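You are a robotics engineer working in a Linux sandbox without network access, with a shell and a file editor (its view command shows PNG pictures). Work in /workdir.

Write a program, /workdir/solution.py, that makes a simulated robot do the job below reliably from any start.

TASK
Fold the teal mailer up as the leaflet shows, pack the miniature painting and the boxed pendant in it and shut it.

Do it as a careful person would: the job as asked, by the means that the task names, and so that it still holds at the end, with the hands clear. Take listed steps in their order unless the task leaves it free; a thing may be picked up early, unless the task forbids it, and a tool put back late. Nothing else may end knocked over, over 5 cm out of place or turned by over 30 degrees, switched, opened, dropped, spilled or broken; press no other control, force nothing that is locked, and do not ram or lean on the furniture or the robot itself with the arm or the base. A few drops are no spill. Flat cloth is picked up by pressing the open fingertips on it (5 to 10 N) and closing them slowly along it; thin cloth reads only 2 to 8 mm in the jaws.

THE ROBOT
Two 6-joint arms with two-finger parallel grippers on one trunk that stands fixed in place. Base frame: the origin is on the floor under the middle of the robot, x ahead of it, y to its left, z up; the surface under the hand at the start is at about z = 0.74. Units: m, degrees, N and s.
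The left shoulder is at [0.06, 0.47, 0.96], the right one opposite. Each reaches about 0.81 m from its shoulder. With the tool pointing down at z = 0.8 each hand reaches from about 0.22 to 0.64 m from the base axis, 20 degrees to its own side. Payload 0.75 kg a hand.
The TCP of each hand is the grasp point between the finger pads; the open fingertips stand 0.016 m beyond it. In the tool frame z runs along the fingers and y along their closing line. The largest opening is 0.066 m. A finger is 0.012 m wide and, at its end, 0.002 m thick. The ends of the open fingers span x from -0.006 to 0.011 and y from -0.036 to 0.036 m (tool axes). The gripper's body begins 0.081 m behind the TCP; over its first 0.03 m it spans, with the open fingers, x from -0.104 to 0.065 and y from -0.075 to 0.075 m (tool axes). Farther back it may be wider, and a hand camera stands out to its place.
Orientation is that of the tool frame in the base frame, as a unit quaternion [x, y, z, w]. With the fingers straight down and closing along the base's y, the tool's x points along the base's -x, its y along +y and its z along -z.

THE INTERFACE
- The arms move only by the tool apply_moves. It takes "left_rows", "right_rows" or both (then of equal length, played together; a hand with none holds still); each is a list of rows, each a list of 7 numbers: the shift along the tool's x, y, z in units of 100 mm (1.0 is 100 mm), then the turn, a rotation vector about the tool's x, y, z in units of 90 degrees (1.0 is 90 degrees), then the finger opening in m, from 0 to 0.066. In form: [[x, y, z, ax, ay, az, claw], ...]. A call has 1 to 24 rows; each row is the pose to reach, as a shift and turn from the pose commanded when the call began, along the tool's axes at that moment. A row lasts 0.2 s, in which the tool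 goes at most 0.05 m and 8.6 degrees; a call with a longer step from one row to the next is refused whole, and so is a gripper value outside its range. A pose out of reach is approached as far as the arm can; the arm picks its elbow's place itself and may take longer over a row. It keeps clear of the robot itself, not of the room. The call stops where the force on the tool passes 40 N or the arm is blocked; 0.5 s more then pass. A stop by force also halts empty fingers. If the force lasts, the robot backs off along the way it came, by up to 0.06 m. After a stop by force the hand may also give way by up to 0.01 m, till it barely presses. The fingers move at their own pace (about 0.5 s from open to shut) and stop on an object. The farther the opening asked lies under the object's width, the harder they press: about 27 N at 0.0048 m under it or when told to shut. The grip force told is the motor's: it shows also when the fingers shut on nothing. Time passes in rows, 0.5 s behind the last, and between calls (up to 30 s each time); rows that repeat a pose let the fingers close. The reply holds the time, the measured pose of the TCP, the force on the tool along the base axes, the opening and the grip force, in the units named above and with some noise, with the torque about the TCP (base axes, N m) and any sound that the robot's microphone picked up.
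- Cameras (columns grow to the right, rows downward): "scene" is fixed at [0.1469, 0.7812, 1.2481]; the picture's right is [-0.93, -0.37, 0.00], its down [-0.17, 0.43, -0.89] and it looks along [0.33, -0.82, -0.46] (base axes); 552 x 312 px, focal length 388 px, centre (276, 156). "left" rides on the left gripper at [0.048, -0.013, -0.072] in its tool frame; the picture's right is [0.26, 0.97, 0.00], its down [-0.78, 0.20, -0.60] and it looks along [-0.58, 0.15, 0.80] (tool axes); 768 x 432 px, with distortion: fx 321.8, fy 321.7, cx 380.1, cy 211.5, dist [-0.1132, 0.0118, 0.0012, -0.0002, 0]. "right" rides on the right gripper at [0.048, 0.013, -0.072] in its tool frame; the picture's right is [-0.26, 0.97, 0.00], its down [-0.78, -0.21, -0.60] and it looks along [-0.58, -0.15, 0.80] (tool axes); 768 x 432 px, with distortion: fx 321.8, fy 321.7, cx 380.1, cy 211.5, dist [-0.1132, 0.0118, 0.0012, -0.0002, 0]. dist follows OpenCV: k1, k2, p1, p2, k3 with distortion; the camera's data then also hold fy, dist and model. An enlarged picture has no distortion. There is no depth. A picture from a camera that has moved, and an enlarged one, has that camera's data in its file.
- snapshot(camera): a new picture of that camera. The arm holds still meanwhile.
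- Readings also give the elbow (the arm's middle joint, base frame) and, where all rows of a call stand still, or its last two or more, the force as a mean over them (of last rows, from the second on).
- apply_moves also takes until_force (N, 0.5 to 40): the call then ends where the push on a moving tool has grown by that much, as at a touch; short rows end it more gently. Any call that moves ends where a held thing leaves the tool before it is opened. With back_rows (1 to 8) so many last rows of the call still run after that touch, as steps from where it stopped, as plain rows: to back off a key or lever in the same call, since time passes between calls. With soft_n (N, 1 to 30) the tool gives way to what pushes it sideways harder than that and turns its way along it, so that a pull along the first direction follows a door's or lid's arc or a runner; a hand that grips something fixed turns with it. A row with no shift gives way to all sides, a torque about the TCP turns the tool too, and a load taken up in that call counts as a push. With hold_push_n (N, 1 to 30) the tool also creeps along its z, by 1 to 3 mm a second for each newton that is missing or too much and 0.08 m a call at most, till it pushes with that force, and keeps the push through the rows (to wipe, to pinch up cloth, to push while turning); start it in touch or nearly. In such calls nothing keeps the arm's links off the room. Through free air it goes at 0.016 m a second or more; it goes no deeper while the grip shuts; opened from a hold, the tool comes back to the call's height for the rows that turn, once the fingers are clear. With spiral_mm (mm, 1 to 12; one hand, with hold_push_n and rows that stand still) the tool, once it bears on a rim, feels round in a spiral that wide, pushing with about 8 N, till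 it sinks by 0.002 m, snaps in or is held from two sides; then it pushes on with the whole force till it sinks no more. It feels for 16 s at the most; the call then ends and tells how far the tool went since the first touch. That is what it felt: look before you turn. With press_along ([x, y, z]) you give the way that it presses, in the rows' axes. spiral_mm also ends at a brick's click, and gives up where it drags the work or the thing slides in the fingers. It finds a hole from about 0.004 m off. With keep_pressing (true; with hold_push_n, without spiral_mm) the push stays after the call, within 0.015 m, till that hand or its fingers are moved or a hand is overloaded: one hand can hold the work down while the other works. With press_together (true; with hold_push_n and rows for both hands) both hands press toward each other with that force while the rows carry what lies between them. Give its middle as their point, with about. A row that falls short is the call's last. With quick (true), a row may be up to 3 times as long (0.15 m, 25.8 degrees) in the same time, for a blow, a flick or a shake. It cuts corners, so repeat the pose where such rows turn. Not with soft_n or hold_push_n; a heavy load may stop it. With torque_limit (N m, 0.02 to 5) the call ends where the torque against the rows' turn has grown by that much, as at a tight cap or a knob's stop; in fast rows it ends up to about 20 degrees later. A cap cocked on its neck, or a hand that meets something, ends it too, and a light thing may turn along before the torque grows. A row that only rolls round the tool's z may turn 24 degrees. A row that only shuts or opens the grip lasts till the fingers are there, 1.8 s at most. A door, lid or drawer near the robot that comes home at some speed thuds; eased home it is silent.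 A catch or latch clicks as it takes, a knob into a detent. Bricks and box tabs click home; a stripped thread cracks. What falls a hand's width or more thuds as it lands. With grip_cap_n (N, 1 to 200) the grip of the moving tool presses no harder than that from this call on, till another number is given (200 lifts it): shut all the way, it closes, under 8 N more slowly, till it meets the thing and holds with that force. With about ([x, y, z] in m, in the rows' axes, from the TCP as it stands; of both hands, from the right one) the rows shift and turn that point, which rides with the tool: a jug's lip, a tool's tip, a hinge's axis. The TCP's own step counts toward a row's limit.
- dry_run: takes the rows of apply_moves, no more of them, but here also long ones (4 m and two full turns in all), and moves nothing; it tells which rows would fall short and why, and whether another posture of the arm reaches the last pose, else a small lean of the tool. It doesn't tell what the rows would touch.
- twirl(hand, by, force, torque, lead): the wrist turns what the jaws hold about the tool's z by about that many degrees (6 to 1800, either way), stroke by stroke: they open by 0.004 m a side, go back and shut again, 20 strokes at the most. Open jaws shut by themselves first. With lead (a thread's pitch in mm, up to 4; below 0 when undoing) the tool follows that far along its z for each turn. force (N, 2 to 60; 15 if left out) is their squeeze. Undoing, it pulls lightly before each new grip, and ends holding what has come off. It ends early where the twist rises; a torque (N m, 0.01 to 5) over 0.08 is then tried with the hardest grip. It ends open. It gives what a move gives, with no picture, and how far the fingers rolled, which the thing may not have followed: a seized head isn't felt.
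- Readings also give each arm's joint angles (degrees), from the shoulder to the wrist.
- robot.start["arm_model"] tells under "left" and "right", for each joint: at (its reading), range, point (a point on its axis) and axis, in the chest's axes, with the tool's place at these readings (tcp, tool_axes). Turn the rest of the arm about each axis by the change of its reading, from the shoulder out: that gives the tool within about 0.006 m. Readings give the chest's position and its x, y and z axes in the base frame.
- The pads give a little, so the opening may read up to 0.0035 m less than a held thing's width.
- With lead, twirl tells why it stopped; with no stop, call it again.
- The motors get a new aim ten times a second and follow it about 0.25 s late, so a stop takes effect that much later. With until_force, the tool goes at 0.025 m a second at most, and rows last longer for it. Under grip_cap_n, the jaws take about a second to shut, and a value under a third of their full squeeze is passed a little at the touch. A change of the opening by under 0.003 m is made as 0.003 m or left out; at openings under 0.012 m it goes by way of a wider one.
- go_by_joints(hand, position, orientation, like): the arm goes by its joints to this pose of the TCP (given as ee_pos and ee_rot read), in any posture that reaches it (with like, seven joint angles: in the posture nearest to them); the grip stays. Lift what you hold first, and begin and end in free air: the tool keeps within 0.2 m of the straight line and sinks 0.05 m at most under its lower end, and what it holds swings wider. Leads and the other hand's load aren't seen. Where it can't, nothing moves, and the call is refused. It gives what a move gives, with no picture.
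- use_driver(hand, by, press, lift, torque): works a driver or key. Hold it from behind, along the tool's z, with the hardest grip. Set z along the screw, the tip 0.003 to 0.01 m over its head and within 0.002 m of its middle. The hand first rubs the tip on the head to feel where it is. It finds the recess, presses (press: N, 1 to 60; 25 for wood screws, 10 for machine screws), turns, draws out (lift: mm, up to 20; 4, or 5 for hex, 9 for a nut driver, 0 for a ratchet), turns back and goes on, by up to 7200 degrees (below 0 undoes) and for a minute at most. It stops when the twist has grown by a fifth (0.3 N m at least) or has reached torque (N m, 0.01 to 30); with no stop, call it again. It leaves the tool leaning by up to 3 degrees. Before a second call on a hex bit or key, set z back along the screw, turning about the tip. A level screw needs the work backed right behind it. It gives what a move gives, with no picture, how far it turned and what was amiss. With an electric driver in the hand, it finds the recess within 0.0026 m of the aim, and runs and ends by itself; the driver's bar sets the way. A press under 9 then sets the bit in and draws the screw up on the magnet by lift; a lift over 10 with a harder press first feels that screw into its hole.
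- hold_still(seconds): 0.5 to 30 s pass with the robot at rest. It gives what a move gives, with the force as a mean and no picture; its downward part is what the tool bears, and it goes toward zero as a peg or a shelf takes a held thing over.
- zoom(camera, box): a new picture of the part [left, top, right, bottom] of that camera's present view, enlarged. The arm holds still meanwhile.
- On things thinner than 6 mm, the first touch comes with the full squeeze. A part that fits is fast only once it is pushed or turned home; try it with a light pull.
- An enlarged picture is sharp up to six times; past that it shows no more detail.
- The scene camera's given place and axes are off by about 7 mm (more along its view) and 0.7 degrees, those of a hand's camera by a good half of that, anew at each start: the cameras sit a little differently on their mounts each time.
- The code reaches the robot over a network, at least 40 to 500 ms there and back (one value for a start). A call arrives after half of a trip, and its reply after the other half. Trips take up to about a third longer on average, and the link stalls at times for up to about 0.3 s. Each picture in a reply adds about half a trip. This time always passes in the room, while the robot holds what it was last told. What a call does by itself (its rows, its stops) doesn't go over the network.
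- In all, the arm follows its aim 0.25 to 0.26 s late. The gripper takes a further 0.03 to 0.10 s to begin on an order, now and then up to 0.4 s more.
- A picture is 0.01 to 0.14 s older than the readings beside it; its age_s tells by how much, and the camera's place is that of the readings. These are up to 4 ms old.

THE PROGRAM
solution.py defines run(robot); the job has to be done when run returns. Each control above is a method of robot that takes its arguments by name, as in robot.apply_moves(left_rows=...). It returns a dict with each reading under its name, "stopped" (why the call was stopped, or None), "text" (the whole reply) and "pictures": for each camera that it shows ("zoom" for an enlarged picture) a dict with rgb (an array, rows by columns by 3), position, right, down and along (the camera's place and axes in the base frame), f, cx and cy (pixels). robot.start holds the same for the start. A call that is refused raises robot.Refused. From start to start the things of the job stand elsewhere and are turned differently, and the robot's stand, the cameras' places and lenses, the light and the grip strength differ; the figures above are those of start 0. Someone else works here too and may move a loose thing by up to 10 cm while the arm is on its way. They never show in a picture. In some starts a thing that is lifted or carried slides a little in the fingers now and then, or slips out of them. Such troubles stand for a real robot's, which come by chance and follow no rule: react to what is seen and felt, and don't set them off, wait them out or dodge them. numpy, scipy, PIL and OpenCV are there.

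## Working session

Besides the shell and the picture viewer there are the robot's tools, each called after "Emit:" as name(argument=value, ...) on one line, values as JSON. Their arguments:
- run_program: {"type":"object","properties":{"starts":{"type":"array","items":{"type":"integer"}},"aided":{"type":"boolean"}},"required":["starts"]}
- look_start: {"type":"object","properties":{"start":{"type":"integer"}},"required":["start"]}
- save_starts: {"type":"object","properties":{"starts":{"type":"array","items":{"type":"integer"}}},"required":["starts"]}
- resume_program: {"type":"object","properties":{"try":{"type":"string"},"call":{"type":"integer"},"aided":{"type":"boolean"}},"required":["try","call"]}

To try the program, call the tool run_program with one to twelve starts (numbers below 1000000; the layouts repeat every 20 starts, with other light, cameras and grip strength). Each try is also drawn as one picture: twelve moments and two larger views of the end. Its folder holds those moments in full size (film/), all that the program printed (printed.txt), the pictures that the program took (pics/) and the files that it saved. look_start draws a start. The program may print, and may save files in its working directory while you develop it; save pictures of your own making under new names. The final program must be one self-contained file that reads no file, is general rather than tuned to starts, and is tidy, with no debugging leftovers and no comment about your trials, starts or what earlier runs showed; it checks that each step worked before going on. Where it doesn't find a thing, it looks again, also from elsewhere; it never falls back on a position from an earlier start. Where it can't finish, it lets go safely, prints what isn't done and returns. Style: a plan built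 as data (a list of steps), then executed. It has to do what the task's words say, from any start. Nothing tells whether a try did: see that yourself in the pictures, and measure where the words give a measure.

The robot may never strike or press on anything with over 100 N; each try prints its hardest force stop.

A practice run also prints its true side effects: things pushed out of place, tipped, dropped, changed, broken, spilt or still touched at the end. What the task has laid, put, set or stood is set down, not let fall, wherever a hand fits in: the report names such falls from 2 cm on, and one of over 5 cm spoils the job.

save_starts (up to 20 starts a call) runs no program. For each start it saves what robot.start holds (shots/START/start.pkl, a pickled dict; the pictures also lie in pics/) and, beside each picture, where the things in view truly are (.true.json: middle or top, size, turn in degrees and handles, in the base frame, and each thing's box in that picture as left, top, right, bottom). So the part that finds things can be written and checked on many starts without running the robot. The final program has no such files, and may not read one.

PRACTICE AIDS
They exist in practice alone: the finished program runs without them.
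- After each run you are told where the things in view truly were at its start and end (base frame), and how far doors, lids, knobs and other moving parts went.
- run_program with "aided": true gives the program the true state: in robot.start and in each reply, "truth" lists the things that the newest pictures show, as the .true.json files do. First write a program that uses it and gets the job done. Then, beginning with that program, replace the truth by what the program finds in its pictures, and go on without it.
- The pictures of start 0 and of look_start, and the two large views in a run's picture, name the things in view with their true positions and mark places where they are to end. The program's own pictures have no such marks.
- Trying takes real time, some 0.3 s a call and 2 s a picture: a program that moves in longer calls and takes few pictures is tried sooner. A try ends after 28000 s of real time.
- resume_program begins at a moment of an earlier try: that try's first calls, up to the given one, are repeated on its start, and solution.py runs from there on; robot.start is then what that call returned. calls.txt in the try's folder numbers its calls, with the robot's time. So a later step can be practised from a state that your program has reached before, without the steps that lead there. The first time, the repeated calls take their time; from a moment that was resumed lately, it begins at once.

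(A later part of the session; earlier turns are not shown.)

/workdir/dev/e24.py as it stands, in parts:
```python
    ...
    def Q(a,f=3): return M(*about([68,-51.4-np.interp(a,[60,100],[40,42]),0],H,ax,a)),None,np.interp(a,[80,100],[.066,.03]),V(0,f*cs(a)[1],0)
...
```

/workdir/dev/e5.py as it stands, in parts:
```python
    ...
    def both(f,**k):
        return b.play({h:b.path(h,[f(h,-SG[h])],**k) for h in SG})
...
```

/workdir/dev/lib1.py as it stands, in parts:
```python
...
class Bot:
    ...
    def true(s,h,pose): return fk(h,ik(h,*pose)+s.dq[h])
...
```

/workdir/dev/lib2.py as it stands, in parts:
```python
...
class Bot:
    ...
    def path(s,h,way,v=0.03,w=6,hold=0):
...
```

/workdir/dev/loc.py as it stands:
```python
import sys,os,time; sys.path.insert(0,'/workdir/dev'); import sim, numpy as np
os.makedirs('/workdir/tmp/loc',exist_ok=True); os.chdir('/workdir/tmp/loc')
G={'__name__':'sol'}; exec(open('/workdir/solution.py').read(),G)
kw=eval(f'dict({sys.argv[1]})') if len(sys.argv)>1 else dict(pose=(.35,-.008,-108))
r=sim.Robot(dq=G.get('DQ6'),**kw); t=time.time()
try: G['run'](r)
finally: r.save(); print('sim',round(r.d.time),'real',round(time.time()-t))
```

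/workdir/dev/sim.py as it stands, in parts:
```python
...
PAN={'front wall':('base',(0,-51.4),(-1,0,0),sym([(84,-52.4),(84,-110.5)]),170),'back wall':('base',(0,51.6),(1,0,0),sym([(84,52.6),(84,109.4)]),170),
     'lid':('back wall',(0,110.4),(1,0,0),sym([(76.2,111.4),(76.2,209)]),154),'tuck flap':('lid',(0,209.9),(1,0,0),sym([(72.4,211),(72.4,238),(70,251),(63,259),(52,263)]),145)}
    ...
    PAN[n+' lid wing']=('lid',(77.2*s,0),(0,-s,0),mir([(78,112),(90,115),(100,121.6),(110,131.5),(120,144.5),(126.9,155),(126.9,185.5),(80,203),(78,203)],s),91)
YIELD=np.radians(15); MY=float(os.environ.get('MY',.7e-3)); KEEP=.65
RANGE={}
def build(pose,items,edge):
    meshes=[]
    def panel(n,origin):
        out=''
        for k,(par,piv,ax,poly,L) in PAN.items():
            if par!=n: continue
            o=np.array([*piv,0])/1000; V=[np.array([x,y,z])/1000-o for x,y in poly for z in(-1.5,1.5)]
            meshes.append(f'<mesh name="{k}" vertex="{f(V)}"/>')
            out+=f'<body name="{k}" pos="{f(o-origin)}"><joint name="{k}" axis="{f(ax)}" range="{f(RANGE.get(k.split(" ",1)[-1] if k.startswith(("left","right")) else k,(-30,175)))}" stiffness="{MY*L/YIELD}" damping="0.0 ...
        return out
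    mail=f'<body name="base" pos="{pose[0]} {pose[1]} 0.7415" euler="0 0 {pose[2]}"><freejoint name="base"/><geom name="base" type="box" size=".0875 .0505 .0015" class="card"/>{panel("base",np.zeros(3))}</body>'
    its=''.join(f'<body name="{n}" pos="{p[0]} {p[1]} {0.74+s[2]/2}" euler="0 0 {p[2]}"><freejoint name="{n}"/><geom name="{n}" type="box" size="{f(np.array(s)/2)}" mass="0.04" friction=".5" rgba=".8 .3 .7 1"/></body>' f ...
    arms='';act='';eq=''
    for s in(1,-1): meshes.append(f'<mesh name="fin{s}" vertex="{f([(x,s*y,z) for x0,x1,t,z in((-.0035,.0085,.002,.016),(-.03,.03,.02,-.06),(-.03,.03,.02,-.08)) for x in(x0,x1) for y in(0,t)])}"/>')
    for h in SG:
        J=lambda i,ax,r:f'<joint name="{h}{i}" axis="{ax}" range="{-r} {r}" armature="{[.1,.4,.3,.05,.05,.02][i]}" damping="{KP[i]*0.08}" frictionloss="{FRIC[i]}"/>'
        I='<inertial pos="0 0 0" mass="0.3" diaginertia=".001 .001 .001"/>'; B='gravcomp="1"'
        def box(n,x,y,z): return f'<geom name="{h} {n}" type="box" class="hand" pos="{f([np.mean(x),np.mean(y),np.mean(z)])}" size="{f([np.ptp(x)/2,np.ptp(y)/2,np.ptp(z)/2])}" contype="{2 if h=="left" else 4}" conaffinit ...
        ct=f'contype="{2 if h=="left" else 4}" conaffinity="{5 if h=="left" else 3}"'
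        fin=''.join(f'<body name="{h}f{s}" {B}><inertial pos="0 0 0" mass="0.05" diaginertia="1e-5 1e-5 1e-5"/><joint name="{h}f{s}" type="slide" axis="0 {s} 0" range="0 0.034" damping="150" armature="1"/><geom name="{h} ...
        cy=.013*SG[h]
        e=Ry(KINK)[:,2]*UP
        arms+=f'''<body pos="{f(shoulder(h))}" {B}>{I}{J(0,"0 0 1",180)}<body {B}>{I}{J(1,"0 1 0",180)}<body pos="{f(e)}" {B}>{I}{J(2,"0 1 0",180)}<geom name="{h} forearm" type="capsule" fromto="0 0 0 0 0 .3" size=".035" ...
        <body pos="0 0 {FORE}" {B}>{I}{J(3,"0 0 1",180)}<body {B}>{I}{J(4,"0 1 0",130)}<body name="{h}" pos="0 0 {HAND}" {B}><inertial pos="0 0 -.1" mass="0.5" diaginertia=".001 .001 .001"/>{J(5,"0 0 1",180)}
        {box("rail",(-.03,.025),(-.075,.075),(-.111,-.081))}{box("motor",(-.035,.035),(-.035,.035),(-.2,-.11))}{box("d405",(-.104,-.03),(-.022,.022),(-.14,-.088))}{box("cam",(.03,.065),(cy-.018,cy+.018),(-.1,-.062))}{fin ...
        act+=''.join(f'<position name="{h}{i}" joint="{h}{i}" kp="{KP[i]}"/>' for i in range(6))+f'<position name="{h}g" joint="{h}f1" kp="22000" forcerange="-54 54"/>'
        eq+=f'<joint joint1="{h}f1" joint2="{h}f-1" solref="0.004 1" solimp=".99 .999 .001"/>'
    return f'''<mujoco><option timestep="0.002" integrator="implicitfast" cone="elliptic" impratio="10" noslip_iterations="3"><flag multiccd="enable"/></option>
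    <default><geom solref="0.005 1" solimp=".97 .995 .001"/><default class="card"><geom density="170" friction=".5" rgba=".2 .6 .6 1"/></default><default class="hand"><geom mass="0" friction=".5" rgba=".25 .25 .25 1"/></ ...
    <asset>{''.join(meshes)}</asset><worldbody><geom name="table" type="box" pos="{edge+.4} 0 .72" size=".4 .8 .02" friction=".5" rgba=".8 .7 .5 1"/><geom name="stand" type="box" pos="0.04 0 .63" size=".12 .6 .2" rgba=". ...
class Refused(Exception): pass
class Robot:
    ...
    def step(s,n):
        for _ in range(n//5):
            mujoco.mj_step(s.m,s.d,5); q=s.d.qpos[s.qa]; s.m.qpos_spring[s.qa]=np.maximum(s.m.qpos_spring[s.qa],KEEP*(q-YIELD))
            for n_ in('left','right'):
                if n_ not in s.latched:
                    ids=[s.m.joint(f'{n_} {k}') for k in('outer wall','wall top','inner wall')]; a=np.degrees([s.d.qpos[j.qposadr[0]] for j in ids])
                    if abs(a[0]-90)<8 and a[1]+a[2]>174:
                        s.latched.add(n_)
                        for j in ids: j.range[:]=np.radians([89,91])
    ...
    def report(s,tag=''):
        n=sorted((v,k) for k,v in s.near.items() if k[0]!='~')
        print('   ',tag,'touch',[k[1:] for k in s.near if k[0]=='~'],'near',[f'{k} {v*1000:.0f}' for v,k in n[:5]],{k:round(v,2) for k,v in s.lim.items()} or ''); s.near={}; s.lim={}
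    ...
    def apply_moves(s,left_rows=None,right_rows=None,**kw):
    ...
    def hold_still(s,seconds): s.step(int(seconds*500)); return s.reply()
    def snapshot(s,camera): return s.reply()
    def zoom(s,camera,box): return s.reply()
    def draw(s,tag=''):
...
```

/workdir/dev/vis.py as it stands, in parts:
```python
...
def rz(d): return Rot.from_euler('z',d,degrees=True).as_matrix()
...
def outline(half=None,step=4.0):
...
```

```bash
cd /workdir; cat dev/vis.py; cat tmp/k2.py; cat tmp/top.py
```

```text
import numpy as np, cv2, json, pickle, glob
from PIL import Image
from scipy.spatial.transform import Rotation as Rot
np.set_printoptions(suppress=True, precision=4, linewidth=200)
def loadpic(f):
    p=json.load(open(f.replace('.png','.json'))); p['rgb']=np.array(Image.open(f).convert('RGB'))
    for k in('position','right','down','along'): p[k]=np.array(p[k])
    return p
def camR(p):
    R=np.array([p['right'],p['down'],p['along']]).T
    u,_,v=np.linalg.svd(R); return u@v
def proj_c(p,X):
    x=X[...,0]/X[...,2]; y=X[...,1]/X[...,2]
    if 'dist' in p:
        k1,k2,p1,p2,k3=p['dist']; r2=np.minimum(x*x+y*y,3.5); d=1+k1*r2+k2*r2*r2+k3*r2**3
        x,y=x*d+2*p1*x*y+p2*(r2+2*x*x), y*d+p1*(r2+2*y*y)+2*p2*x*y
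    return np.stack([p['f']*x+p['cx']-0.5,p.get('fy',p['f'])*y+p['cy']-0.5],-1)
def proj(p,X,R=None,t=None):
    R=camR(p) if R is None else R; t=p['position'] if t is None else t
    return proj_c(p,(X-t)@R)
def rz(d): return Rot.from_euler('z',d,degrees=True).as_matrix()
def rect(p,c,yaw,R=None,t=None,s=2,box=(-230,-130,230,280),z=0.0):
    xs=np.arange(box[0],box[2],1/s)/1000; ys=np.arange(box[3],box[1],-1/s)/1000
    G=np.stack([*np.meshgrid(xs,ys),np.full((len(ys),len(xs)),z)],-1)@rz(yaw).T+c
    uv=proj(p,G,R,t).astype(np.float32)
    return cv2.remap(p['rgb'],uv[...,0],uv[...,1],cv2.INTER_CUBIC)
from scipy.optimize import least_squares
from scipy.ndimage import map_coordinates, gaussian_filter, gaussian_filter1d
HALF=[[(13,-110.3),(82,-110.3)],[(88,-108.3),(106.5,-107),(133,-93),(133,-59)],[(135,-52.7),(147,-52.7)],[(151,-48.6),(210.5,-46),(210.5,-12)],[(210.5,12),(210.5,46),(151,48.6)],[(147,52.7),(135,52.7)],
      [(133,59),(133,93),(106.5,107),(100,107.4)],[(100,121),(110,131),(120,144),(127.7,154.5),(127.7,185.5),(81,202.5)],[(73.5,214),(73.5,238),(70,251),(63,259),(52,263),(0,263)]]
def outline(half=None,step=4.0):
    P=[];N=[]
    for ch in (half or HALF):
        for a,b in zip(ch[:-1],ch[1:]):
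            a=np.array(a,float);b=np.array(b,float);L=np.linalg.norm(b-a);d=(b-a)/L;n=max(1,int(L/step))
            for k in range(n):
                q=a+(b-a)*(k+.5)/n
                for s in(1,-1): P.append([s*q[0],q[1],0]);N.append([s*d[1],-d[0],0])
    return np.array(P)/1000,np.array(N)
def teal(rgb):
    f=rgb.astype(np.float32); return gaussian_filter(f[...,1]-f[...,0],0.6), gaussian_filter(f.sum(2)/3,0.6)
def fitcam(p,c,yaw,R=None,t=None,half=None,verbose=False):
    P,N=outline(half); P=P@rz(yaw).T+c; N=N@rz(yaw).T
    R=camR(p) if R is None else R; t=p['position'].copy() if t is None else t
    R0,t0=R.copy(),t.copy()
    T,L=teal(p['rgb']); H,W=T.shape; lev=np.percentile(T,97)
    for rad in (30,20,12,6,4,3,3):
        uv=proj(p,P,R,t); d=proj(p,P+N*0.001,R,t)-uv
        tg=proj(p,P+np.cross(N,[0,0,1])*0.001,R,t)-uv; tg/=np.linalg.norm(tg,axis=1)[:,None]
        n=np.stack([tg[:,1],-tg[:,0]],1); n*=np.sign((n*d).sum(1))[:,None]
        s=np.arange(-rad-7,rad+7.01,0.5); Q=uv[:,None]+n[:,None]*s[None,:,None]
        pr=map_coordinates(T,[Q[...,1],Q[...,0]],order=1,mode='nearest'); lu=map_coordinates(L,[Q[...,1],Q[...,0]],order=1,mode='nearest')
        g=-np.gradient(pr,axis=1)*2
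        out=np.roll(pr,-13,1); outl=np.roll(lu,-13,1); ins=np.roll(pr,5,1)
        g=g*(out<0)*(outl>70)*(ins>0.4*lev)*(np.abs(s)<=rad)
        k=g.argmax(1); i=np.arange(len(P)); k=np.clip(k,1,len(s)-2)
        a,b,c_=g[i,k-1],g[i,k],g[i,k+1]; off=s[k]+0.5*np.clip(0.5*(a-c_)/(a-2*b+c_-1e-9),-.5,.5)
        e=uv+n*off[:,None]
        ok=(b>0.12*lev)&(e[:,0]>3)&(e[:,0]<W-4)&(e[:,1]>3)&(e[:,1]<H-4)&(((P-t)@R)[:,2]>0.03)&(np.hypot(*(((P-t)@R)[:,:2]/((P-t)@R)[:,2:]).T)<1.8)
        def res(x):
            Rn=Rot.from_rotvec(x[:3]).as_matrix()@R0; tn=t0+x[3:]
            return np.r_[((proj(p,P[ok],Rn,tn)-e[ok])*n[ok]).sum(1),x[:3]/0.05*rad/6,x[3:]/0.02*rad/6]
        x=least_squares(res,np.r_[Rot.from_matrix(R@R0.T).as_rotvec(),t-t0],loss='cauchy',f_scale=rad/5).x
        R=Rot.from_rotvec(x[:3]).as_matrix()@R0; t=t0+x[3:]
    r=res(x)[:-6]
    fitcam.last=(ok,e,n)
    return R,t,ok.sum(),np.median(np.abs(r))
exec(open('tmp/k1.py').read().split("for h in('left'")[0])
for h in('left','right'):
    fs=[f for f in fits if h in f]; L=[st]+[log[i-1] for i,l in enumerate(log) if l['tag']=='snap '+h]
    D=[]
    for f,l in zip(fs,L):
        p=loadpic(f); R,t=fits[f]; q=l[h+'_joint angles']; tcp,Rt,ax,pt=fk(st['arm_model'][h],q)
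        Rr=Rot.from_quat(l[h+'_ee_rot']).as_matrix(); pr=np.array(l[h+'_ee_pos'])
        w=Rot.from_matrix(R@camR(p).T).as_rotvec(); d=t-p['position']
        idx=[0,1,3,4,5,6]
        Jq=np.vstack([np.cross(ax,p['position']-pt).T,ax.T])[:,idx]
        Jm=np.zeros((6,6)); Jm[:3,:3]=Rr; Jm[3:,3:]=Rr
        m=[(pt[3]+pt[1])/2,(pt[3]+pt[5])/2,pt[6]]; ms=[0.8,0.8,0.9]
        tau=[sum(ms[k]*np.cross(m[k]-pt[j],[0,0,-9.8])@ax[j] for k in range(3) if k>=lo) for j,lo in zip(idx,[0,0,1,2,2,2])]
        Jf=np.vstack([np.cross(ax,pr-pt).T,ax.T])[:,idx]
        fr=Jf.T@np.r_[l[h+'_force'],l[h+'_torque']]
        Jb=np.zeros((6,6)); Jb[:3,:3]=np.eye(3); Jb[3:,3:]=np.eye(3); Jb[:3,3:]=np.cross(np.eye(3),p['position']-[0.35,0,.74]).T
        D.append((np.r_[d,w],Jq,Jm,Jq*np.array(tau),Jb,Jq*fr,Rr,pr-p['position'],fr,tau))
    for name,use in (('q',[1]),('q+mount',[1,2]),('q+m+grav',[1,2,3]),('q+m+grav+base',[1,2,3,4]),('q+m+g+fr',[1,2,3,5])):
        W=np.diag([1,1,1,.15,.15,.15])/0.0005
        pri={1:[.04]*6,2:[.003]*3+[.006]*3,3:[.005]*3+[.01]*3,4:[.001]*3+[.003]*3,5:[.003]*3+[.02]*3}
        A=np.vstack([W@np.hstack([d[u] for u in use]) for d in D]); y=np.concatenate([W@d[0] for d in D]); pr_=np.concatenate([pri[u] for u in use])
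        x=np.linalg.solve(A.T@A+np.diag(1/pr_**2),A.T@y)
        r=np.array([d[0]-np.hstack([d[u] for u in use])@x for d in D])
        tip=np.array([ri[:3]+np.cross(ri[3:],d[7]) for ri,d in zip(r,D)])
        print(h,name,'tip rms mm',(tip.std(0)*1000).round(2),'rot',np.degrees(r[:,3:].std(0)).round(2))
        print('    q',np.degrees(x[:6]).round(2),'rest',(x[6:]*1000).round(1))
    print(np.array([d[8] for d in D]).round(2)[:8])
import sys; sys.path.insert(0,'dev')
from vis import *
ims=[]
for s in range(20):
    p=loadpic(f'shots/{s}/pics/000_scene.png')
    im=rect(p,np.array([0,0,0.74]),-90,s=0.33,box=(-580,100,580,850)).copy()
    for x in (200,300,400,500,600,700): cv2.line(im,(0,int((850-x)*.33)),(8,int((850-x)*.33)),(255,0,0),1)
    cv2.line(im,(0,int((850-600)*.33)),(400,int((850-600)*.33)),(255,0,0),1)
    cv2.putText(im,str(s),(5,20),0,0.6,(255,0,0),2); ims.append(im)
Image.fromarray(np.vstack([np.hstack(ims[i:i+4]) for i in range(0,20,4)])).save('tmp/b.png')
```

View /workdir/tmp/a.png

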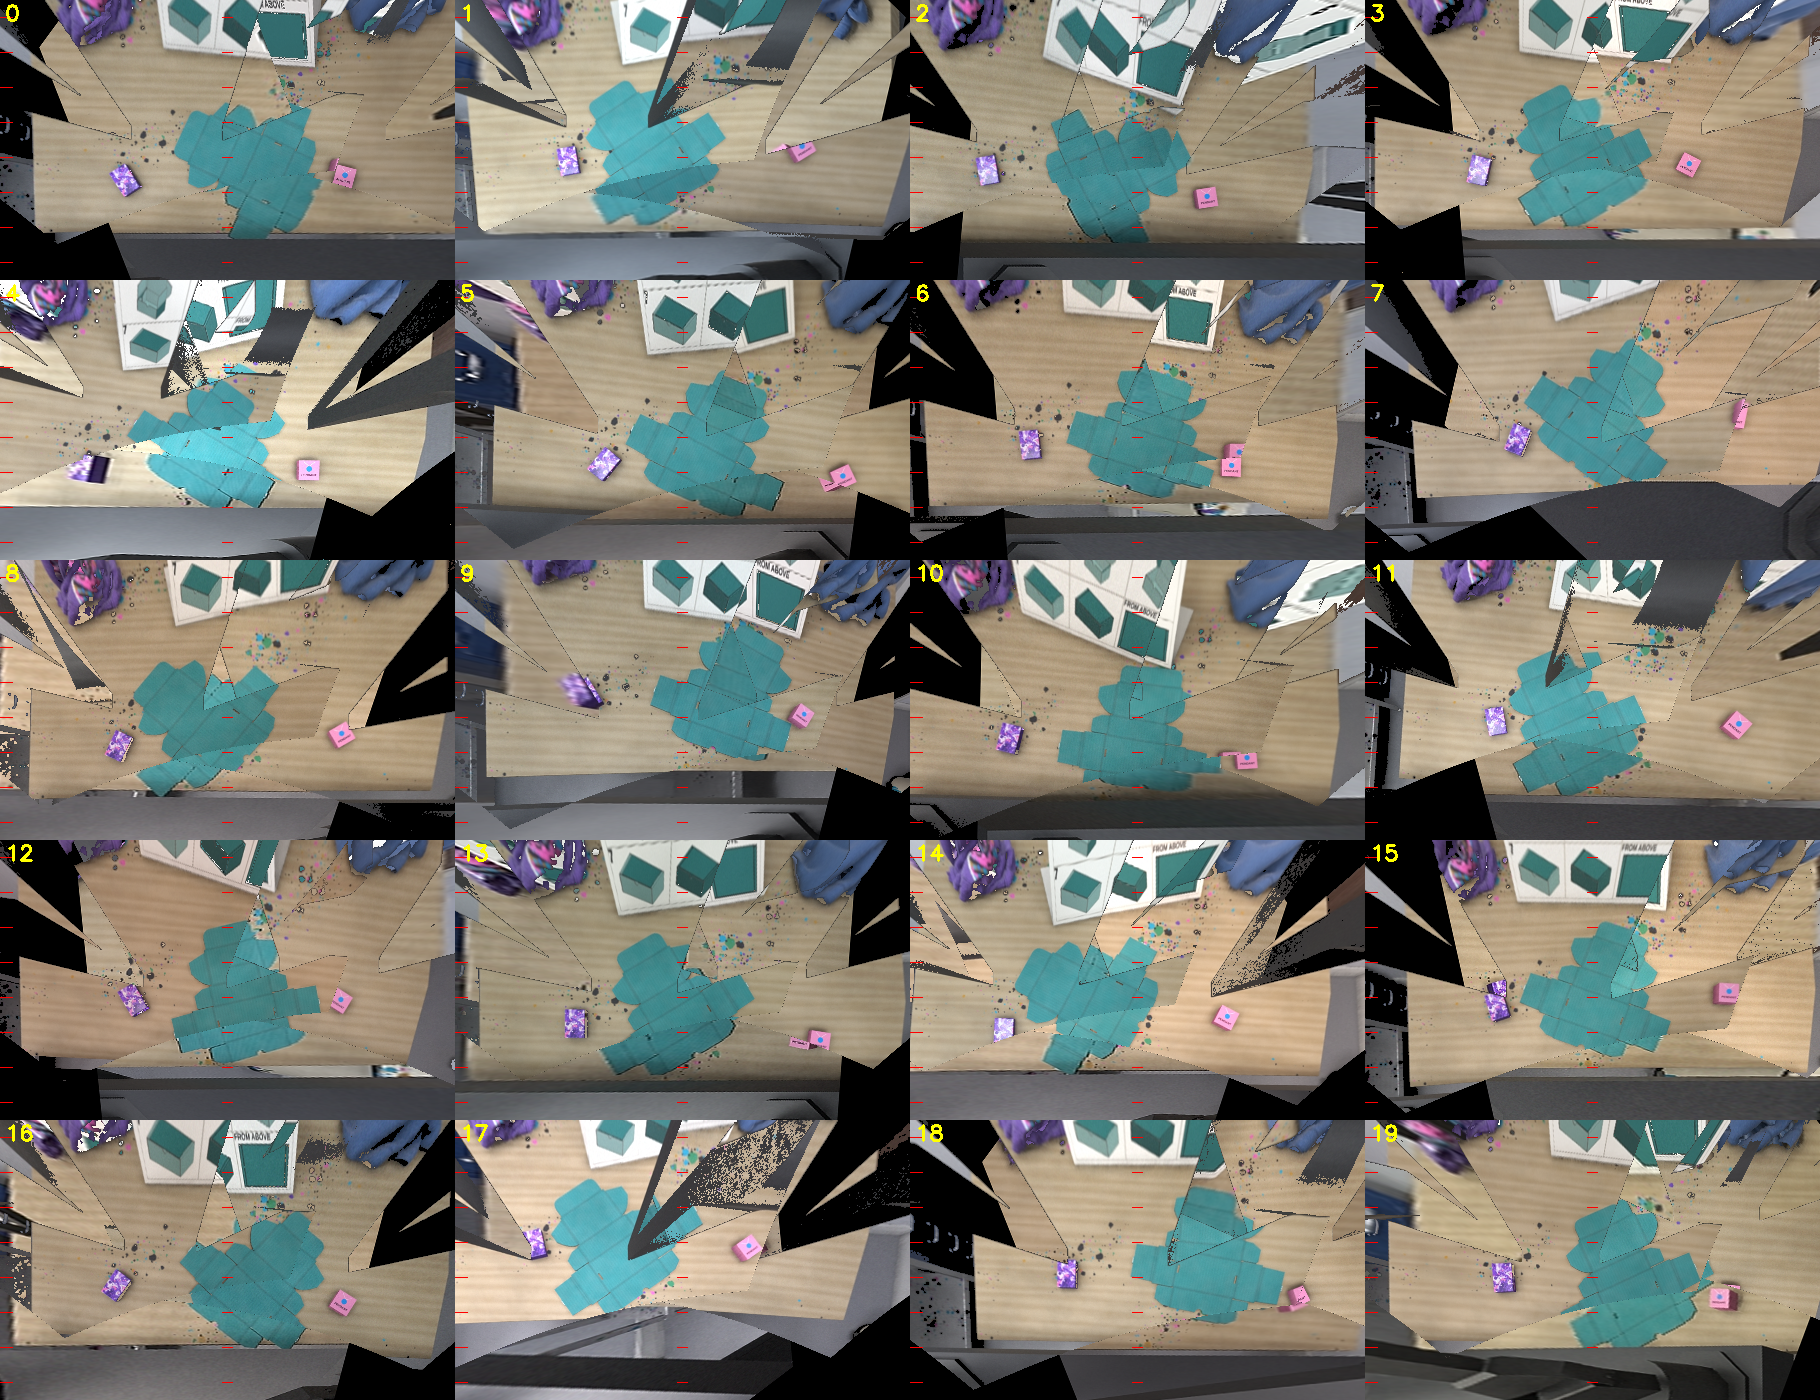

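```bash
cd /workdir; python3 - <<'P'
import sys,json,pickle; sys.path.insert(0,'dev')
from vis import *
P,N=outline()
for i in range(20):
    T={t['name']:t for t in json.load(open(f'shots/{i}/pics/000_scene.true.json'))['things']}
    m=T['teal mailer']; c=np.array(m['centre']); Q=P@rz(m['yaw']).T+c
    s=pickle.load(open(f'shots/{i}/start.pkl','rb'))
    g=lambda n:(np.array(T[n]['centre'][:2]).round(2).tolist(),T[n]['yaw']) if n in T else None
    print(i,c[:2],m['yaw'],'x',Q[:,0].min().round(3),Q[:,0].max().round(3),g('miniature painting'),g('boxed pendant'),np.round(s['chest position'],3))
P
```

```text
0 [ 0.357 -0.114] -26.0 x 0.149 0.565 ([0.34, 0.28], -59.0) ([0.35, -0.32], -107.0) [-0.    0.    0.96]
1 [0.361 0.066] -61.0 x 0.215 0.618 ([0.4, 0.32], -85.0) ([0.4, -0.31], -57.0) [ 0.   -0.    0.96]
2 [0.333 0.111] -152.0 x 0.127 0.539 ([0.35, 0.42], -75.0) ([0.29, -0.19], -80.0) [-0.    0.    0.96]
3 [0.352 0.011] -60.0 x 0.205 0.607 ([0.36, 0.31], -101.0) ([0.38, -0.27], -114.0) [0.   0.   0.96]
4 [0.333 0.064] -120.0 x 0.186 0.588 ([0.3, 0.37], -100.0) ([0.3, -0.2], -90.0) [-0.   -0.    0.96]
5 [ 0.317 -0.062] -113.0 x 0.177 0.58 ([0.3, 0.2], -126.0) ([0.28, -0.43], -66.0) [-0.    0.    0.96]
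6 [ 0.35  -0.008] -108.0 x 0.216 0.616 ([0.36, 0.3], -84.0) ([0.34, -0.27], -91.0) [-0.   -0.    0.96]
7 [0.408 0.014] -128.0 x 0.243 0.65 ([0.4, 0.23], -114.0) ([0.43, -0.38], -100.0) [-0.    0.    0.96]
8 [0.364 0.039] -42.0 x 0.178 0.584 ([0.34, 0.31], -116.0) ([0.35, -0.3], -60.0) [ 0.   -0.    0.96]
9 [ 0.411 -0.153] -110.0 x 0.274 0.676 ([0.46, 0.23], -60.0) ([0.4, -0.39], -125.0) [-0.    0.    0.96]
10 [ 0.296 -0.008] -97.0 x 0.177 0.563 ([0.33, 0.33], -101.0) ([0.29, -0.28], -85.0) [-0.    0.    0.96]
11 [0.343 0.042] -62.0 x 0.198 0.601 ([0.38, 0.27], -76.0) ([0.39, -0.37], -126.0) [-0.    0.    0.96]
12 [ 0.339 -0.051] -74.0 x 0.207 0.606 ([0.37, 0.27], -58.0) ([0.37, -0.34], -118.0) [-0.   -0.    0.96]
13 [ 0.329 -0.018] -59.0 x 0.181 0.583 ([0.33, 0.28], -91.0) ([0.28, -0.38], -101.0) [-0.   -0.    0.96]
14 [0.388 0.093] -28.0 x 0.182 0.594 ([0.32, 0.38], -91.0) ([0.36, -0.24], -117.0) [-0.    0.    0.96]
15 [0.371 0.002] -114.0 x 0.23 0.633 ([0.41, 0.27], -76.0) ([0.39, -0.36], -99.0) [0.   0.   0.96]
16 [ 0.339 -0.044] -128.0 x 0.174 0.581 ([0.36, 0.32], -122.0) ([0.34, -0.31], -120.0) [0.   0.   0.96]
17 [0.461 0.16 ] -57.0 x 0.309 0.712 ([0.51, 0.41], -79.0) ([0.48, -0.19], -57.0) [-0.    0.    0.96]
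18 [ 0.396 -0.177] -100.0 x 0.272 0.664 ([0.39, 0.22], -91.0) ([0.34, -0.44], -67.0) [-0.    0.    0.96]
19 [ 0.341 -0.128] -63.0 x 0.197 0.6 ([0.38, 0.24], -84.0) ([0.34, -0.38], -93.0) [-0.   -0.    0.96]
```

```bash
cd /workdir
cat > dev/core.py <<'E'
import numpy as np
from scipy.spatial.transform import Rotation as Rot

TABLE = 0.74
SIDE = {'left': -1, 'right': 1}
HAND_OF = {-1: 'left', 1: 'right'}
UPPER, FORE, WRIST, KINK = 0.30585, 0.3, 0.19973, np.radians(11.226)
TIP = np.array([0.0025, 0, 0.016])
STIFFNESS = np.array([70, 280, 350, 50, 100, 20.0])
OPEN = 0.066


class Trouble(Exception):
    """A step cannot go on as planned."""


def turn(axis, deg):
    axis = np.array(axis, float)
    return Rot.from_rotvec(axis / np.linalg.norm(axis) * np.radians(deg)).as_matrix()


def rot_z(a):
    c, s = np.cos(a), np.sin(a)
    return np.array([[c, -s, 0], [s, c, 0], [0, 0, 1.0]])


def rot_y(a):
    c, s = np.cos(a), np.sin(a)
    return np.array([[c, 0, s], [0, 1.0, 0], [-s, 0, c]])


def yawed(deg):
    return rot_z(np.radians(deg))


def heading(deg):
    return yawed(deg)[:, 0]


def cos(deg):
    return np.cos(np.radians(deg))


def sin(deg):
    return np.sin(np.radians(deg))


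def shoulder(side):
    return np.array([0.06, -0.47 * side, 0.96])


def chain(side, q):
    """TCP place and axes, and a point and direction for each joint's axis."""
    s, A = shoulder(side), rot_z(q[0])
    elbow = s + A @ rot_y(q[1] + KINK)[:, 2] * UPPER
    B = A @ rot_y(q[1] + q[2])
    wrist = elbow + B[:, 2] * FORE
    C = B @ rot_z(q[3])
    R = C @ rot_y(q[4]) @ rot_z(q[5])
    return (wrist + R[:, 2] * WRIST, R, np.array([s, s, elbow, wrist, wrist, wrist]),
            np.array([A[:, 2], A[:, 1], A[:, 1], B[:, 2], C[:, 1], R[:, 2]]))


def forward(side, q):
    return chain(side, q)[:2]


def inverse(side, p, R):
    w = p - R[:, 2] * WRIST - shoulder(side)
    c = (w @ w - UPPER ** 2 - FORE ** 2) / (2 * UPPER * FORE)
    if c > 0.995:
        raise Trouble(f'the {HAND_OF[side]} hand cannot reach {p.round(3)}')
    bend = np.arccos(c)
    q0 = np.arctan2(w[1], w[0])
    q1 = np.arctan2(np.hypot(w[0], w[1]), w[2]) - np.arctan2(FORE * np.sin(bend), UPPER + FORE * c) - KINK
    M = (rot_z(q0) @ rot_y(q1 + bend + KINK)).T @ R
    return np.array([q0, q1, bend + KINK, np.arctan2(M[1, 2], M[0, 2]),
                     np.arccos(np.clip(M[2, 2], -1, 1)), np.arctan2(M[2, 1], -M[2, 0])])


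def friction_lag(q, way):
    """How far each joint trails its command, by the way (-1 to 1) it last moved."""
    load = 0.7 * np.sin(q[1] + KINK) + 0.3 * np.sin(q[1] + q[2])
    rising = np.array([.2, np.interp(load, [.4, .65, .8, .9], [.45, .3, .12, -.25]),
                       np.interp(load, [.4, .65, .85], [.4, .5, 1]), .25, .25, .3])
    falling = np.array([-.2, np.interp(load, [.37, .62, .71, .85], [-.52, -1.05, -1.4, -2]),
                        np.interp(load, [.4, .65, .8, .9], [-.5, -.35, -.15, .15]), -.25, -.3, -.3])
    return np.radians((rising + falling) / 2 + (rising - falling) / 2 * way)


class Hand:
    """One soft arm. Goals are true fingertip poses; commands allow for joint offsets, friction and load."""

    def __init__(self, side):
        self.side, self.name = side, HAND_OF[side]
        self.offsets = np.zeros(6)
        self.way = np.zeros(6)
        self.finger = 0         # the fingertip that goals refer to: -1 or 1 along tool y, 0 for their middle
        self.squeeze = 0.0      # how far the asked opening lies under the expected one
        self.gap = OPEN

    def read(self, reply):
        R = Rot.from_quat(reply[self.name + '_ee_rot']).as_matrix()
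        self.q = inverse(self.side, np.array(reply[self.name + '_ee_pos']), R)
        self.felt = np.array(reply[self.name + '_force'])
        self.opening = reply[self.name + '_finger_gap']
        self.grip = reply[self.name + '_grasp_force']

    def restart(self, command=None):
        """Take the measured pose as the goal."""
        self.goal = self.pose()
        self.push = np.zeros(3)
        self.command = self.q + friction_lag(self.q, self.way) if command is None else command

    def pose(self):
        return forward(self.side, self.q + self.offsets)

    def lever(self, gap=None):
        return TIP + [0, self.finger * (self.gap if gap is None else gap) / 2, 0]

    def tip(self):
        p, R = self.pose()
        return p + R @ self.lever()

    def aim(self):
        p, R = self.goal
        return p + R @ self.lever()

    def jacobian(self, q):
        p, R, points, axes = chain(self.side, q)
        return np.cross(axes, p + R @ self.lever() - points)

    def missing_push(self):
        """The further force that would bring the fingertip to its goal."""
        J = self.jacobian(self.q)
        return np.linalg.solve(J.T @ (J / STIFFNESS[:, None]), self.aim() - self.tip())

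    def path(self, stops, speed=0.03, spin=6, rest=0):
        """Rows (tip, axes, gap, push) through stops given alike; None keeps a value, but drops a push."""
        last, rows = (self.aim(), self.goal[1], self.gap, self.push), []
        for stop in stops:
            p0, R0, gap0, push0 = last
            p, R, gap, push = (list(stop) + [None] * 3)[:4]
            last = p, R, gap, push = (p0 if p is None else np.array(p, float), R0 if R is None else R,
                                      gap0 if gap is None else gap, np.zeros(3) if push is None else np.array(push, float))
            rotation = Rot.from_matrix(R0.T @ R).as_rotvec()
            n = max(1, int(np.ceil(max(np.linalg.norm(p - p0) / speed, np.degrees(np.linalg.norm(rotation)) / spin,
                                       np.linalg.norm((push - push0) * [1, 1, .25]) / 1.3))))
            rows += [(p0 + (p - p0) * t, R0 @ Rot.from_rotvec(rotation * t).as_matrix(), gap0 + (gap - gap0) * t,
                      push0 + (push - push0) * t) for t in np.arange(1, n + 1) / n]
        return rows + rows[-1:] * rest

    def swing(self, p=None, R=None, gap=None):
        """Like path, through free air, turning the way that the joints allow."""
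        p0 = self.aim()
        p, R, gap = p0 if p is None else p, self.goal[1] if R is None else R, self.gap if gap is None else gap
        qa, qb = inverse(self.side, *self.goal), inverse(self.side, p - R @ self.lever(gap), R)
        n = 1 + int(max(np.degrees(np.abs(qb - qa)[[0, 3, 4, 5]]).max() / 6, np.linalg.norm(p - p0) / 0.03))
        return self.path([(p0 + (p - p0) * t, forward(self.side, qa + (qb - qa) * t)[1], self.gap + (gap - self.gap) * t)
                          for t in np.arange(1, n + 1) / n], 0.035, 7)

    def states(self, rows):
        out, way = [], self.way
        before = inverse(self.side, *self.goal) - self.offsets
        for p, R, gap, push in rows:
            goal = (p - R @ self.lever(gap), R)
            q = inverse(self.side, *goal) - self.offsets
            way, before = np.clip(way + np.degrees(q - before) / 0.15, -1, 1), q
            out.append((q + friction_lag(q, way) + self.jacobian(q) @ push / STIFFNESS, gap, way, goal, push))
        return out

    def rows(self, states):
        origin, axes = forward(self.side, self.command)
        out = []
        for command, gap, *_ in states:
            p, R = forward(self.side, command)
            out.append([*map(float, axes.T @ (p - origin) * 10),
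                        *map(float, Rot.from_matrix(axes.T @ R).as_rotvec() / (np.pi / 2)),
                        float(np.clip(gap - self.squeeze, 0, OPEN))])
        return out


class Arms:
    """Plays fingertip paths on one hand or both."""

    def __init__(self, robot):
        self.robot = robot
        self.hands = {side: Hand(side) for side in HAND_OF}
        self.take(robot.start if 'left_ee_pos' in robot.start else robot.hold_still(seconds=0.5))
        for hand in self.hands.values():
            hand.restart(hand.q)

    def take(self, reply):
        self.reply = reply
        for hand in self.hands.values():
            hand.read(reply)

    def play(self, paths, **options):
        n = max(map(len, paths.values()))
        states = {hand: hand.states(rows + rows[-1:] * (n - len(rows))) for hand, rows in paths.items()}
        for i in range(0, n, 24):
            reply = self.robot.apply_moves(**{hand.name + '_rows': hand.rows(s[i:i + 24]) for hand, s in states.items()},
                                           **options)
            self.take(reply)
            for hand, s in states.items():
                hand.command, hand.gap, hand.way, hand.goal, hand.push = s[i:i + 24][-1]
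            if reply['stopped'] or 'out of reach' in reply['text']:
                for hand in self.hands.values():
                    if hand in states or f'({hand.name} hand)' in str(reply['stopped']):
                        hand.restart(hand.q)
                raise Trouble(str(reply['stopped'] or 'a pose was out of reach'))

    def go(self, hand, *stops, speed=0.03, spin=6, rest=0, **options):
        self.play({hand: hand.path(stops, speed, spin, rest)}, **options)

    def fly(self, *moves):
        """Each move is (hand, tip, axes, gap), through free air; what the hand trails by is then allowed for."""
        self.play({hand: hand.swing(*target) for hand, *target in moves})
        for hand, *_ in moves:
            hand.command = hand.command + 0.7 * (hand.q + friction_lag(hand.q, hand.way) - hand.command)

E
cat > dev/aid.py <<'E'
import pickle, os
np.set_printoptions(suppress=True, precision=4, linewidth=200)
DQ6={'left':np.radians([1.27,0.25,-0.45,-2.35,1.64,1.58]),'right':np.radians([1.89,0.75,-0.62,-4.5,-0.49,0.68])}
LOCAL=__name__=='sol'
class Box:
    def __init__(s): s.centre=np.array([.35,0,TABLE]); s.yaw=-90; s.angle={}
    def at(s,*p): return s.centre+yawed(s.yaw)@np.array(p if len(p)==3 else p[0],float)/1000
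    def along(s,*v): return yawed(s.yaw)@np.array(v if len(v)==3 else v[0],float)
    def local(s,p): return yawed(s.yaw).T@(p-s.centre)*1000
    def tool(s,az,back=0,aside=0,cam=1):
        """closing line along az; body leans `back` toward az and `aside` toward az+90; small camera toward az+90*cam"""
        x=np.array([0,cam,0.]); z=np.array([0,0,-1.])
        return yawed(s.yaw+az)@turn([0,1,0],back)@turn([1,0,0],-aside)@np.c_[x,np.cross(z,x),z]
class Job(Arms):
    def __init__(s,robot):
        s.log=[]; s.box=Box(); s.truth={}; super().__init__(robot); s.holder=None; s.done=0
        for h in s.hands.values(): h.offsets=DQ6[h.name]; h.restart(h.q)
        if s.reply['clock']>1 and not LOCAL:
            S=pickle.load(open('/workdir/state.pkl','rb')); s.hands=S['hands']; s.box=S['box']; s.holder=S['holder']; s.done=S['done']; s.take(s.reply)
        s.see()
    def take(s,r):
        super().take(r); s.truth.update({t['name'].replace('teal mailer ',''):t for t in r.get('truth',[])})
        extra=[x for x in r['text'].split('\n') if x and not x.startswith(('left_','right_','chest','clock','stops so far')) and 'joints allow' not in x]
        if extra: print('NOTE',extra)
        s.log.append({k:v for k,v in r.items() if k!='pictures'})
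    def mark(s,done):
        s.done=done; pickle.dump({k:getattr(s,k) for k in('hands','box','holder','done')},open(f'state{done}.pkl','wb')); pickle.dump(s.log,open('log.pkl','wb')); print(f'== step {done} done at {s.reply["clock"]}',s.angles())
    def see(s):
        m=s.truth['teal mailer']; s.box.centre=np.array([*m['centre'][:2],TABLE]); s.box.yaw=m['yaw']; s.box.angle={n:t['now'] for n,t in s.truth.items() if 'now' in t}
    def now(s,n): return s.truth[n]['now']
    def angles(s):
        T=s.truth; m=T['teal mailer']
        return f"{np.round(m['centre'],3)} y{m.get('yaw'):.0f} t{m.get('tilt')} "+' '.join(f"{''.join(w[0] for w in n.split())}={t['now']:.0f}" for n,t in sorted(T.items()) if 'now' in t and abs(t['now'])>1.5)
    def rep(s,h,tag=''):
        B=s.box; print('  ',tag,'aim',B.local(h.aim()).round(),'err',(B.local(h.tip())-B.local(h.aim())).round(1),'g',round(h.opening*1000),'push',(yawed(B.yaw).T@h.push).round(1),'felt',(yawed(B.yaw).T@h.felt).round(),s.angles())
    def chk(s,t,d=0):
        if LOCAL:
            s.robot.report(t)
            if d: s.robot.draw(t)
    def pic(s,cam='scene',box=None):
        r=s.robot.zoom(camera=cam,box=box) if box else s.robot.snapshot(camera=cam); s.truth.update({t['name'].replace('teal mailer ',''):t for t in r.get('truth',[])})
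E
python3 - <<'P'
s=open('dev/sim.py').read()
s=s.replace("os.environ.get('MY',.7e-3)","os.environ.get('MY',1.6e-3)")
s=s.replace("s.m.qpos_spring[s.qa]=np.maximum(s.m.qpos_spring[s.qa],KEEP*(q-YIELD))","s.top=np.maximum(s.top,q); s.m.qpos_spring[s.qa]=r=KEEP*(s.top-YIELD); s.m.jnt_stiffness[s.jid]=s.my*np.interp(s.top,[YIELD,1.5],[1,SOFT])/(s.top-r)")
s=s.replace("KEEP=.65","KEEP=.65; SOFT=float(os.environ.get('SOFT',1))")
s=s.replace("        s.ai=","        s.jid=[m.joint(k).id for k in PAN]; s.my=np.array([MY*v[4] for v in PAN.values()]); s.top=m.qpos_spring[s.qa]/KEEP+YIELD\n        s.ai=")
s=s.replace('density="170" friction=".5"','density="170" friction=".3"').replace('size=".4 .8 .02" friction=".5"','size=".4 .8 .02" friction=".3"').replace('class="hand" friction="1"','class="hand" friction=".55"')
open('dev/sim.py','w').write(s)
P
cat > dev/s1.py <<'E'
def rim(hinge, axis, point, deg):
    return hinge + turn(axis, deg) @ (np.array(point, float) - hinge)

class Work(Job):
    def press(self, hand, x, y, R, force=22, high=60):
        B = self.box; hand.finger = 0
        self.fly((hand, B.at(x, y, high), R, 0.0))
        self.fly((hand, B.at(x, y, 12)))
        self.go(hand, (B.at(x, y, 3),), speed=0.005)
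        self.go(hand, (None, None, None, [0, 0, -force]), rest=1)
        self.holder = hand
    def unpress(self, rise=0.07):
        hand = self.holder; self.holder = None
        self.go(hand, (None,), (hand.aim() - hand.goal[1][:, 2] * rise,))
    def braced(self, hand, *stops, share=0.7, **k):
        rows = hand.path(stops, **k); H = self.holder
        if H is None: return self.play({hand: rows})
        self.play({hand: rows, H: [(H.aim(), H.goal[1], H.gap, np.r_[-share * r[3][:2], H.push[2]]) for r in rows]})
    def catch(self, hand, edge, az, R, push):
        B = self.box; out = heading(az); edge = np.array([*edge, 0.]); hand.finger = int(np.sign(R[:, 1] @ B.along(out)))
        self.fly((hand, B.at(edge + 7 * out + [0, 0, 40]), R, OPEN))
        self.fly((hand, B.at(edge + 7 * out + [0, 0, 6])))
        self.go(hand, (B.at(edge + 7 * out + [0, 0, -1]),), speed=0.003)
        self.braced(hand, (B.at(edge + [0, 0, -1]), None, None, B.along(push) * min(1, 5 / np.linalg.norm(push))), (None, None, None, B.along(push) + [0, 0, -4]))
    def drag(self, x, y, yaw):
        B = self.box; L, R = self.hands[-1], self.hands[1]
        for k in range(2):
            self.see(); c0, y0 = B.centre.copy(), B.yaw
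            if np.hypot(x - c0[0], y - c0[1]) < 0.006 and abs(yaw - y0) < 2.5: break
            spots = {h: np.array([118. * h.side, 0, 3]) for h in (L, R)}
            T = {h: yawed(-90 - y0) @ B.tool(90 - 90 * h.side, 20, 0, -h.side) for h in spots}
            for z in (60, 12): self.fly(*[(h, B.at(p + [0, 0, z]), T[h], 0.0) for h, p in spots.items()])
            self.play({h: h.path([(B.at(p),), (None, None, None, [0, 0, -12])], 0.005, rest=1) for h, p in spots.items()})
            def at(p, t): return c0 + (np.array([x, y, TABLE]) - c0) * t + yawed(y0 + (yaw - y0) * t) @ p / 1000
            def ff(p, t): d = at(p, t) - at(p, t - .01); return d / np.linalg.norm(d) * 3.3 + [0, 0, -12]
            self.play({h: h.path([(at(p, t), None, None, ff(p, t)) for t in np.linspace(0, 1, 6)] + [(None, None, None, [0, 0, -12])], 0.012) for h, p in spots.items()})
            for h in spots: self.rep(h, 'drag')
            self.play({h: h.path([(None,), (h.aim() + [0, 0, .06],)]) for h in spots}); self.chk('drag')
        self.see()
    def sweep(self, hand, stop, angles, name, gain=0.6):
        extra = np.zeros(3); out = ''
        for a in angles:
            p, R, gap, push = stop(a)
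            self.braced(hand, (p, R, gap, push + extra), speed=0.006)
            m = hand.missing_push(); extra = np.clip(extra + gain * m, -10, 10)
            out += f" | {a:.0f}>{self.now(name):.0f} {(yawed(self.box.yaw).T@(hand.push-m))[1:].round(1)} e{(self.box.local(hand.tip())-self.box.local(hand.aim()))[1:].round()}"
        print(out)
    def front1(self):
        B = self.box; L, R = self.hands[-1], self.hands[1]; hinge, axis = np.array([0, -51.4, 1.5]), [-1, 0, 0]
        self.fly((R, B.at(120, -40, 120), B.tool(270, 0, 0, -1), OPEN))
        self.press(L, -15, 22, B.tool(180, 38, 0, -1)); self.rep(L, 'hold'); self.chk('hold'); self.see()
        way = heading(100)
        self.catch(R, (28, -110.3), 270, B.tool(270, 4, 0, -1), 13 * way); self.rep(R, 'caught'); self.chk('catch', 1)
        for a in (8, 16, 24, 32, 40):
            self.braced(R, (B.at(rim(hinge, axis, [28, -110.3, -1], a)), None, None, B.along(way) * np.interp(a, [20, 40], [13, 10])), speed=0.004); self.rep(R, a)
        self.braced(R, (B.at(rim(hinge, axis, [28, -110.3, -1], 20)),), (B.at(28, -120, 12),), speed=0.005); self.chk('pass 1')
    def front2(self):
        B = self.box; L, R = self.hands[-1], self.hands[1]; hinge, axis = np.array([0, -51.4, 1.5]), [-1, 0, 0]
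        self.see(); a0 = B.angle['front wall']
        if a0 < 6: raise Trouble('no set')
        self.go(R, (B.at(28, -118, 3),), speed=0.005)
        edge = lambda a: rim(hinge, axis, [28, -110.3, 0], a)
        over = edge(a0)[2] - 3
        def stop(a):
            p = edge(a) - [0, 0, over] if a < 90 else rim(hinge, axis, [28, -51.4 - 57 + over, 0], a)
            h = np.interp(a, [a0, a0 + 10, 45, 60, 90, 150], [2, 6, 6, 5, 4.5, 2])
            return B.at(p), B.tool(270, np.interp(a, [60, 90], [4, 0]), np.interp(a, [45, 100], [0, 25]), -1), np.interp(a, [80, 110], [OPEN, .03]), B.along(0, h, 0)
        for a in np.arange(a0, 56, 10): self.braced(R, stop(a), speed=0.005); self.rep(R, round(a))
        self.sweep(R, stop, list(range(65, 140, 10)) + [140, 145], 'front wall'); self.rep(R, 'top'); self.chk('top', 1)
        self.braced(R, *[stop(a)[:3] for a in (130, 110, 90, 75)], speed=0.01); self.go(R, (R.aim() + B.along(0, -.01, .05),)); self.chk('back')
PLAN = [('drag', 0.355, 0.0, -90), ('front1',), ('front2',)]
def run(robot):
    w = Work(robot)
    try:
        for i, (name, *args) in enumerate(PLAN):
            if i >= w.done: getattr(w, name)(*args); w.mark(i + 1)
    except Trouble as e: print('TROUBLE', e); w.mark(99)
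E
cat dev/core.py dev/aid.py dev/s1.py > solution.py; sed -i "s/^G={'__name__':'sol'}; exec(open('\/workdir\/solution.py').read(),G)/import types; mod=sys.modules['sol']=types.ModuleType('sol'); G=mod.__dict__; exec(open('\/workdir\/solution.py').read(),G)/" dev/loc.py; python3 dev/loc.py 2>&1 | cut -c1-700
```

```text
   drag aim [-121.  -34.    3.] err [-2.2  1.2  0.4] g -1 push [  0.   0. -12.] felt [-0.  1. 10.] [0.357 0.    0.742] y-93 t0 
   drag aim [103.  39.   3.] err [-0.7 -2.3  0.2] g -1 push [  0.   0. -12.] felt [ 0. -1. 14.] [0.357 0.    0.742] y-93 t0 
    drag touch ['r:right outer wall', 'l:left outer wall'] near [] 
   drag aim [-118.   -8.    3.] err [-1.6  0.9  0.4] g -1 push [  0.   0. -12.] felt [0. 1. 6.] [ 0.356 -0.     0.742] y-90 t0 
   drag aim [118.   4.   3.] err [-0.4 -0.1  0.3] g -1 push [  0.   0. -12.] felt [ 0. -1. 13.] [ 0.356 -0.     0.742] y-90 t0 
    drag touch ['r:right outer wall', 'l:left outer wall'] near [] 
== step 1 done at 16.100000000001955 [ 0.355 -0.     0.742] y-90 t0 
   hold aim [-15.  22.   3.] err [0.9 0.3 0.7] g -1 push [  0.   0. -22.] felt [-2. -1. 23.] [ 0.355 -0.001  0.742] y-90 t0 
    hold touch ['l:base'] near [] {'l q5': 176.64}
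   caught aim [  28. -110.   -1.] err [0.8 0.8 1.2] g 67 push [-2.3 12.8 -4. ] felt [  5. -15.   7.] [ 0.355 -0.     0.742] y-90 t0 
    catch touch ['l:base', 'r:table', 'r:front wall'] near [] {'l q5': 171.57}
   8 aim [  28. -110.    7.] err [-0.   1.2  3.1] g 67 push [-2.3 12.8  0. ] felt [  5. -14.  -1.] [ 0.356 -0.     0.742] y-90 t0 fw=10
   16 aim [  28. -109.   15.] err [0.2 1.7 3. ] g 67 push [-2.3 12.8  0. ] felt [  4. -14.  -1.] [ 0.356 -0.     0.742] y-90 t0 fw=18
   24 aim [  28. -106.   23.] err [-0.3  3.2  5.4] g 67 push [-2.2 12.2  0. ] felt [  4. -14.   2.] [0.356 0.    0.742] y-90 t0 fw=28
   32 aim [  28. -103.   31.] err [ 8.4 33.7  8.6] g 66 push [-1.9 11.   0. ] felt [0. 0. 0.] [ 0.355 -0.     0.742] y-90 t0 fw=11
   40 aim [ 28. -98.  37.] err [ 7.2 29.3  7.2] g 66 push [-1.7  9.8  0. ] felt [ 1. -3. -1.] [ 0.355 -0.001  0.742] y-90 t0 fw=11
    pass 1 touch ['l:base', 'r:front wall'] near ['left rail|right cam -0', 'left rail|right finger1 19'] {'l q5': 171.57}
== step 2 done at 56.900000000023574 [ 0.354 -0.001  0.741] y-90 t0 fw=11
   11 aim [  28. -109.    3.] err [ 0.9  0.7 -0. ] g 66 push [0. 2. 0.] felt [ 1. -4.  1.] [ 0.354 -0.001  0.741] y-90 t0 fw=11
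   21 aim [  28. -107.   13.] err [0.6 2.2 3.5] g 67 push [0. 6. 0.] felt [ 2. -7. -0.] [ 0.354 -0.001  0.741] y-90 t0 fw=25
   31 aim [  28. -102.   22.] err [0.6 2.7 3.1] g 67 push [0. 6. 0.] felt [ 1. -6. -1.] [ 0.354 -0.001  0.742] y-90 t0 fw=34
   41 aim [ 28. -97.  31.] err [0.5 4.2 3.8] g 67 push [0. 6. 0.] felt [ 1. -6. -1.] [ 0.354 -0.001  0.742] y-90 t0 fw=46
   51 aim [ 28. -89.  38.] err [0.4 5.2 3.3] g 66 push [-0.   5.6  0. ] felt [-1. -5. -1.] [ 0.354 -0.001  0.742] y-90 t0 fw=56
 | 65>68 [5.5 2.8] e[4. 3.] | 75>75 [ 4.2 -0.3] e[1. 1.] | 85>84 [ 3.8 -1.8] e[-1.  0.] | 95>93 [2.8 0.7] e[-1.  3.] | 105>104 [ 4.3 -2.7] e[0. 2.] | 115>117 [ 6.4 -8. ] e[1. 1.] | 125>125 [ 3.6 -5.4] e[-0.  1.] | 135>134 [ 1.7 -3.8] e[-1.  2.] | 140>138 [ 1.5 -4.2] e[-1.  3.] | 145>142 [ 1.8 -5.6] e[-2.  3.]
   top aim [ 28. -13.  30.] err [-1.8 -1.6  3.3] g 31 push [-2.1  3.6 -9.7] felt [ 4. -6. 14.] [ 0.354 -0.001  0.741] y-90 t0 fw=142 lfe=-10 rfe=-11
    top touch ['l:base', 'r:front wall'] near ['left d405|front wall 0', 'left d405|left front ear 0', 'left rail|right cam 6', 'left rail|left front ear 9', 'left rail|right finger1 17'] {'l q5': 171.58}
    back touch ['l:base', 'r:front wall'] near ['left d405|front wall 0', 'left d405|left front ear 0', 'left rail|left front ear 0', 'left rail|right cam 11', 'left rail|front wall 18'] {'l q5': 171.57}
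== step 3 done at 73.70000000000964 [ 0.354 -0.001  0.741] y-90 t0 fw=82
sim 74 real 14
```

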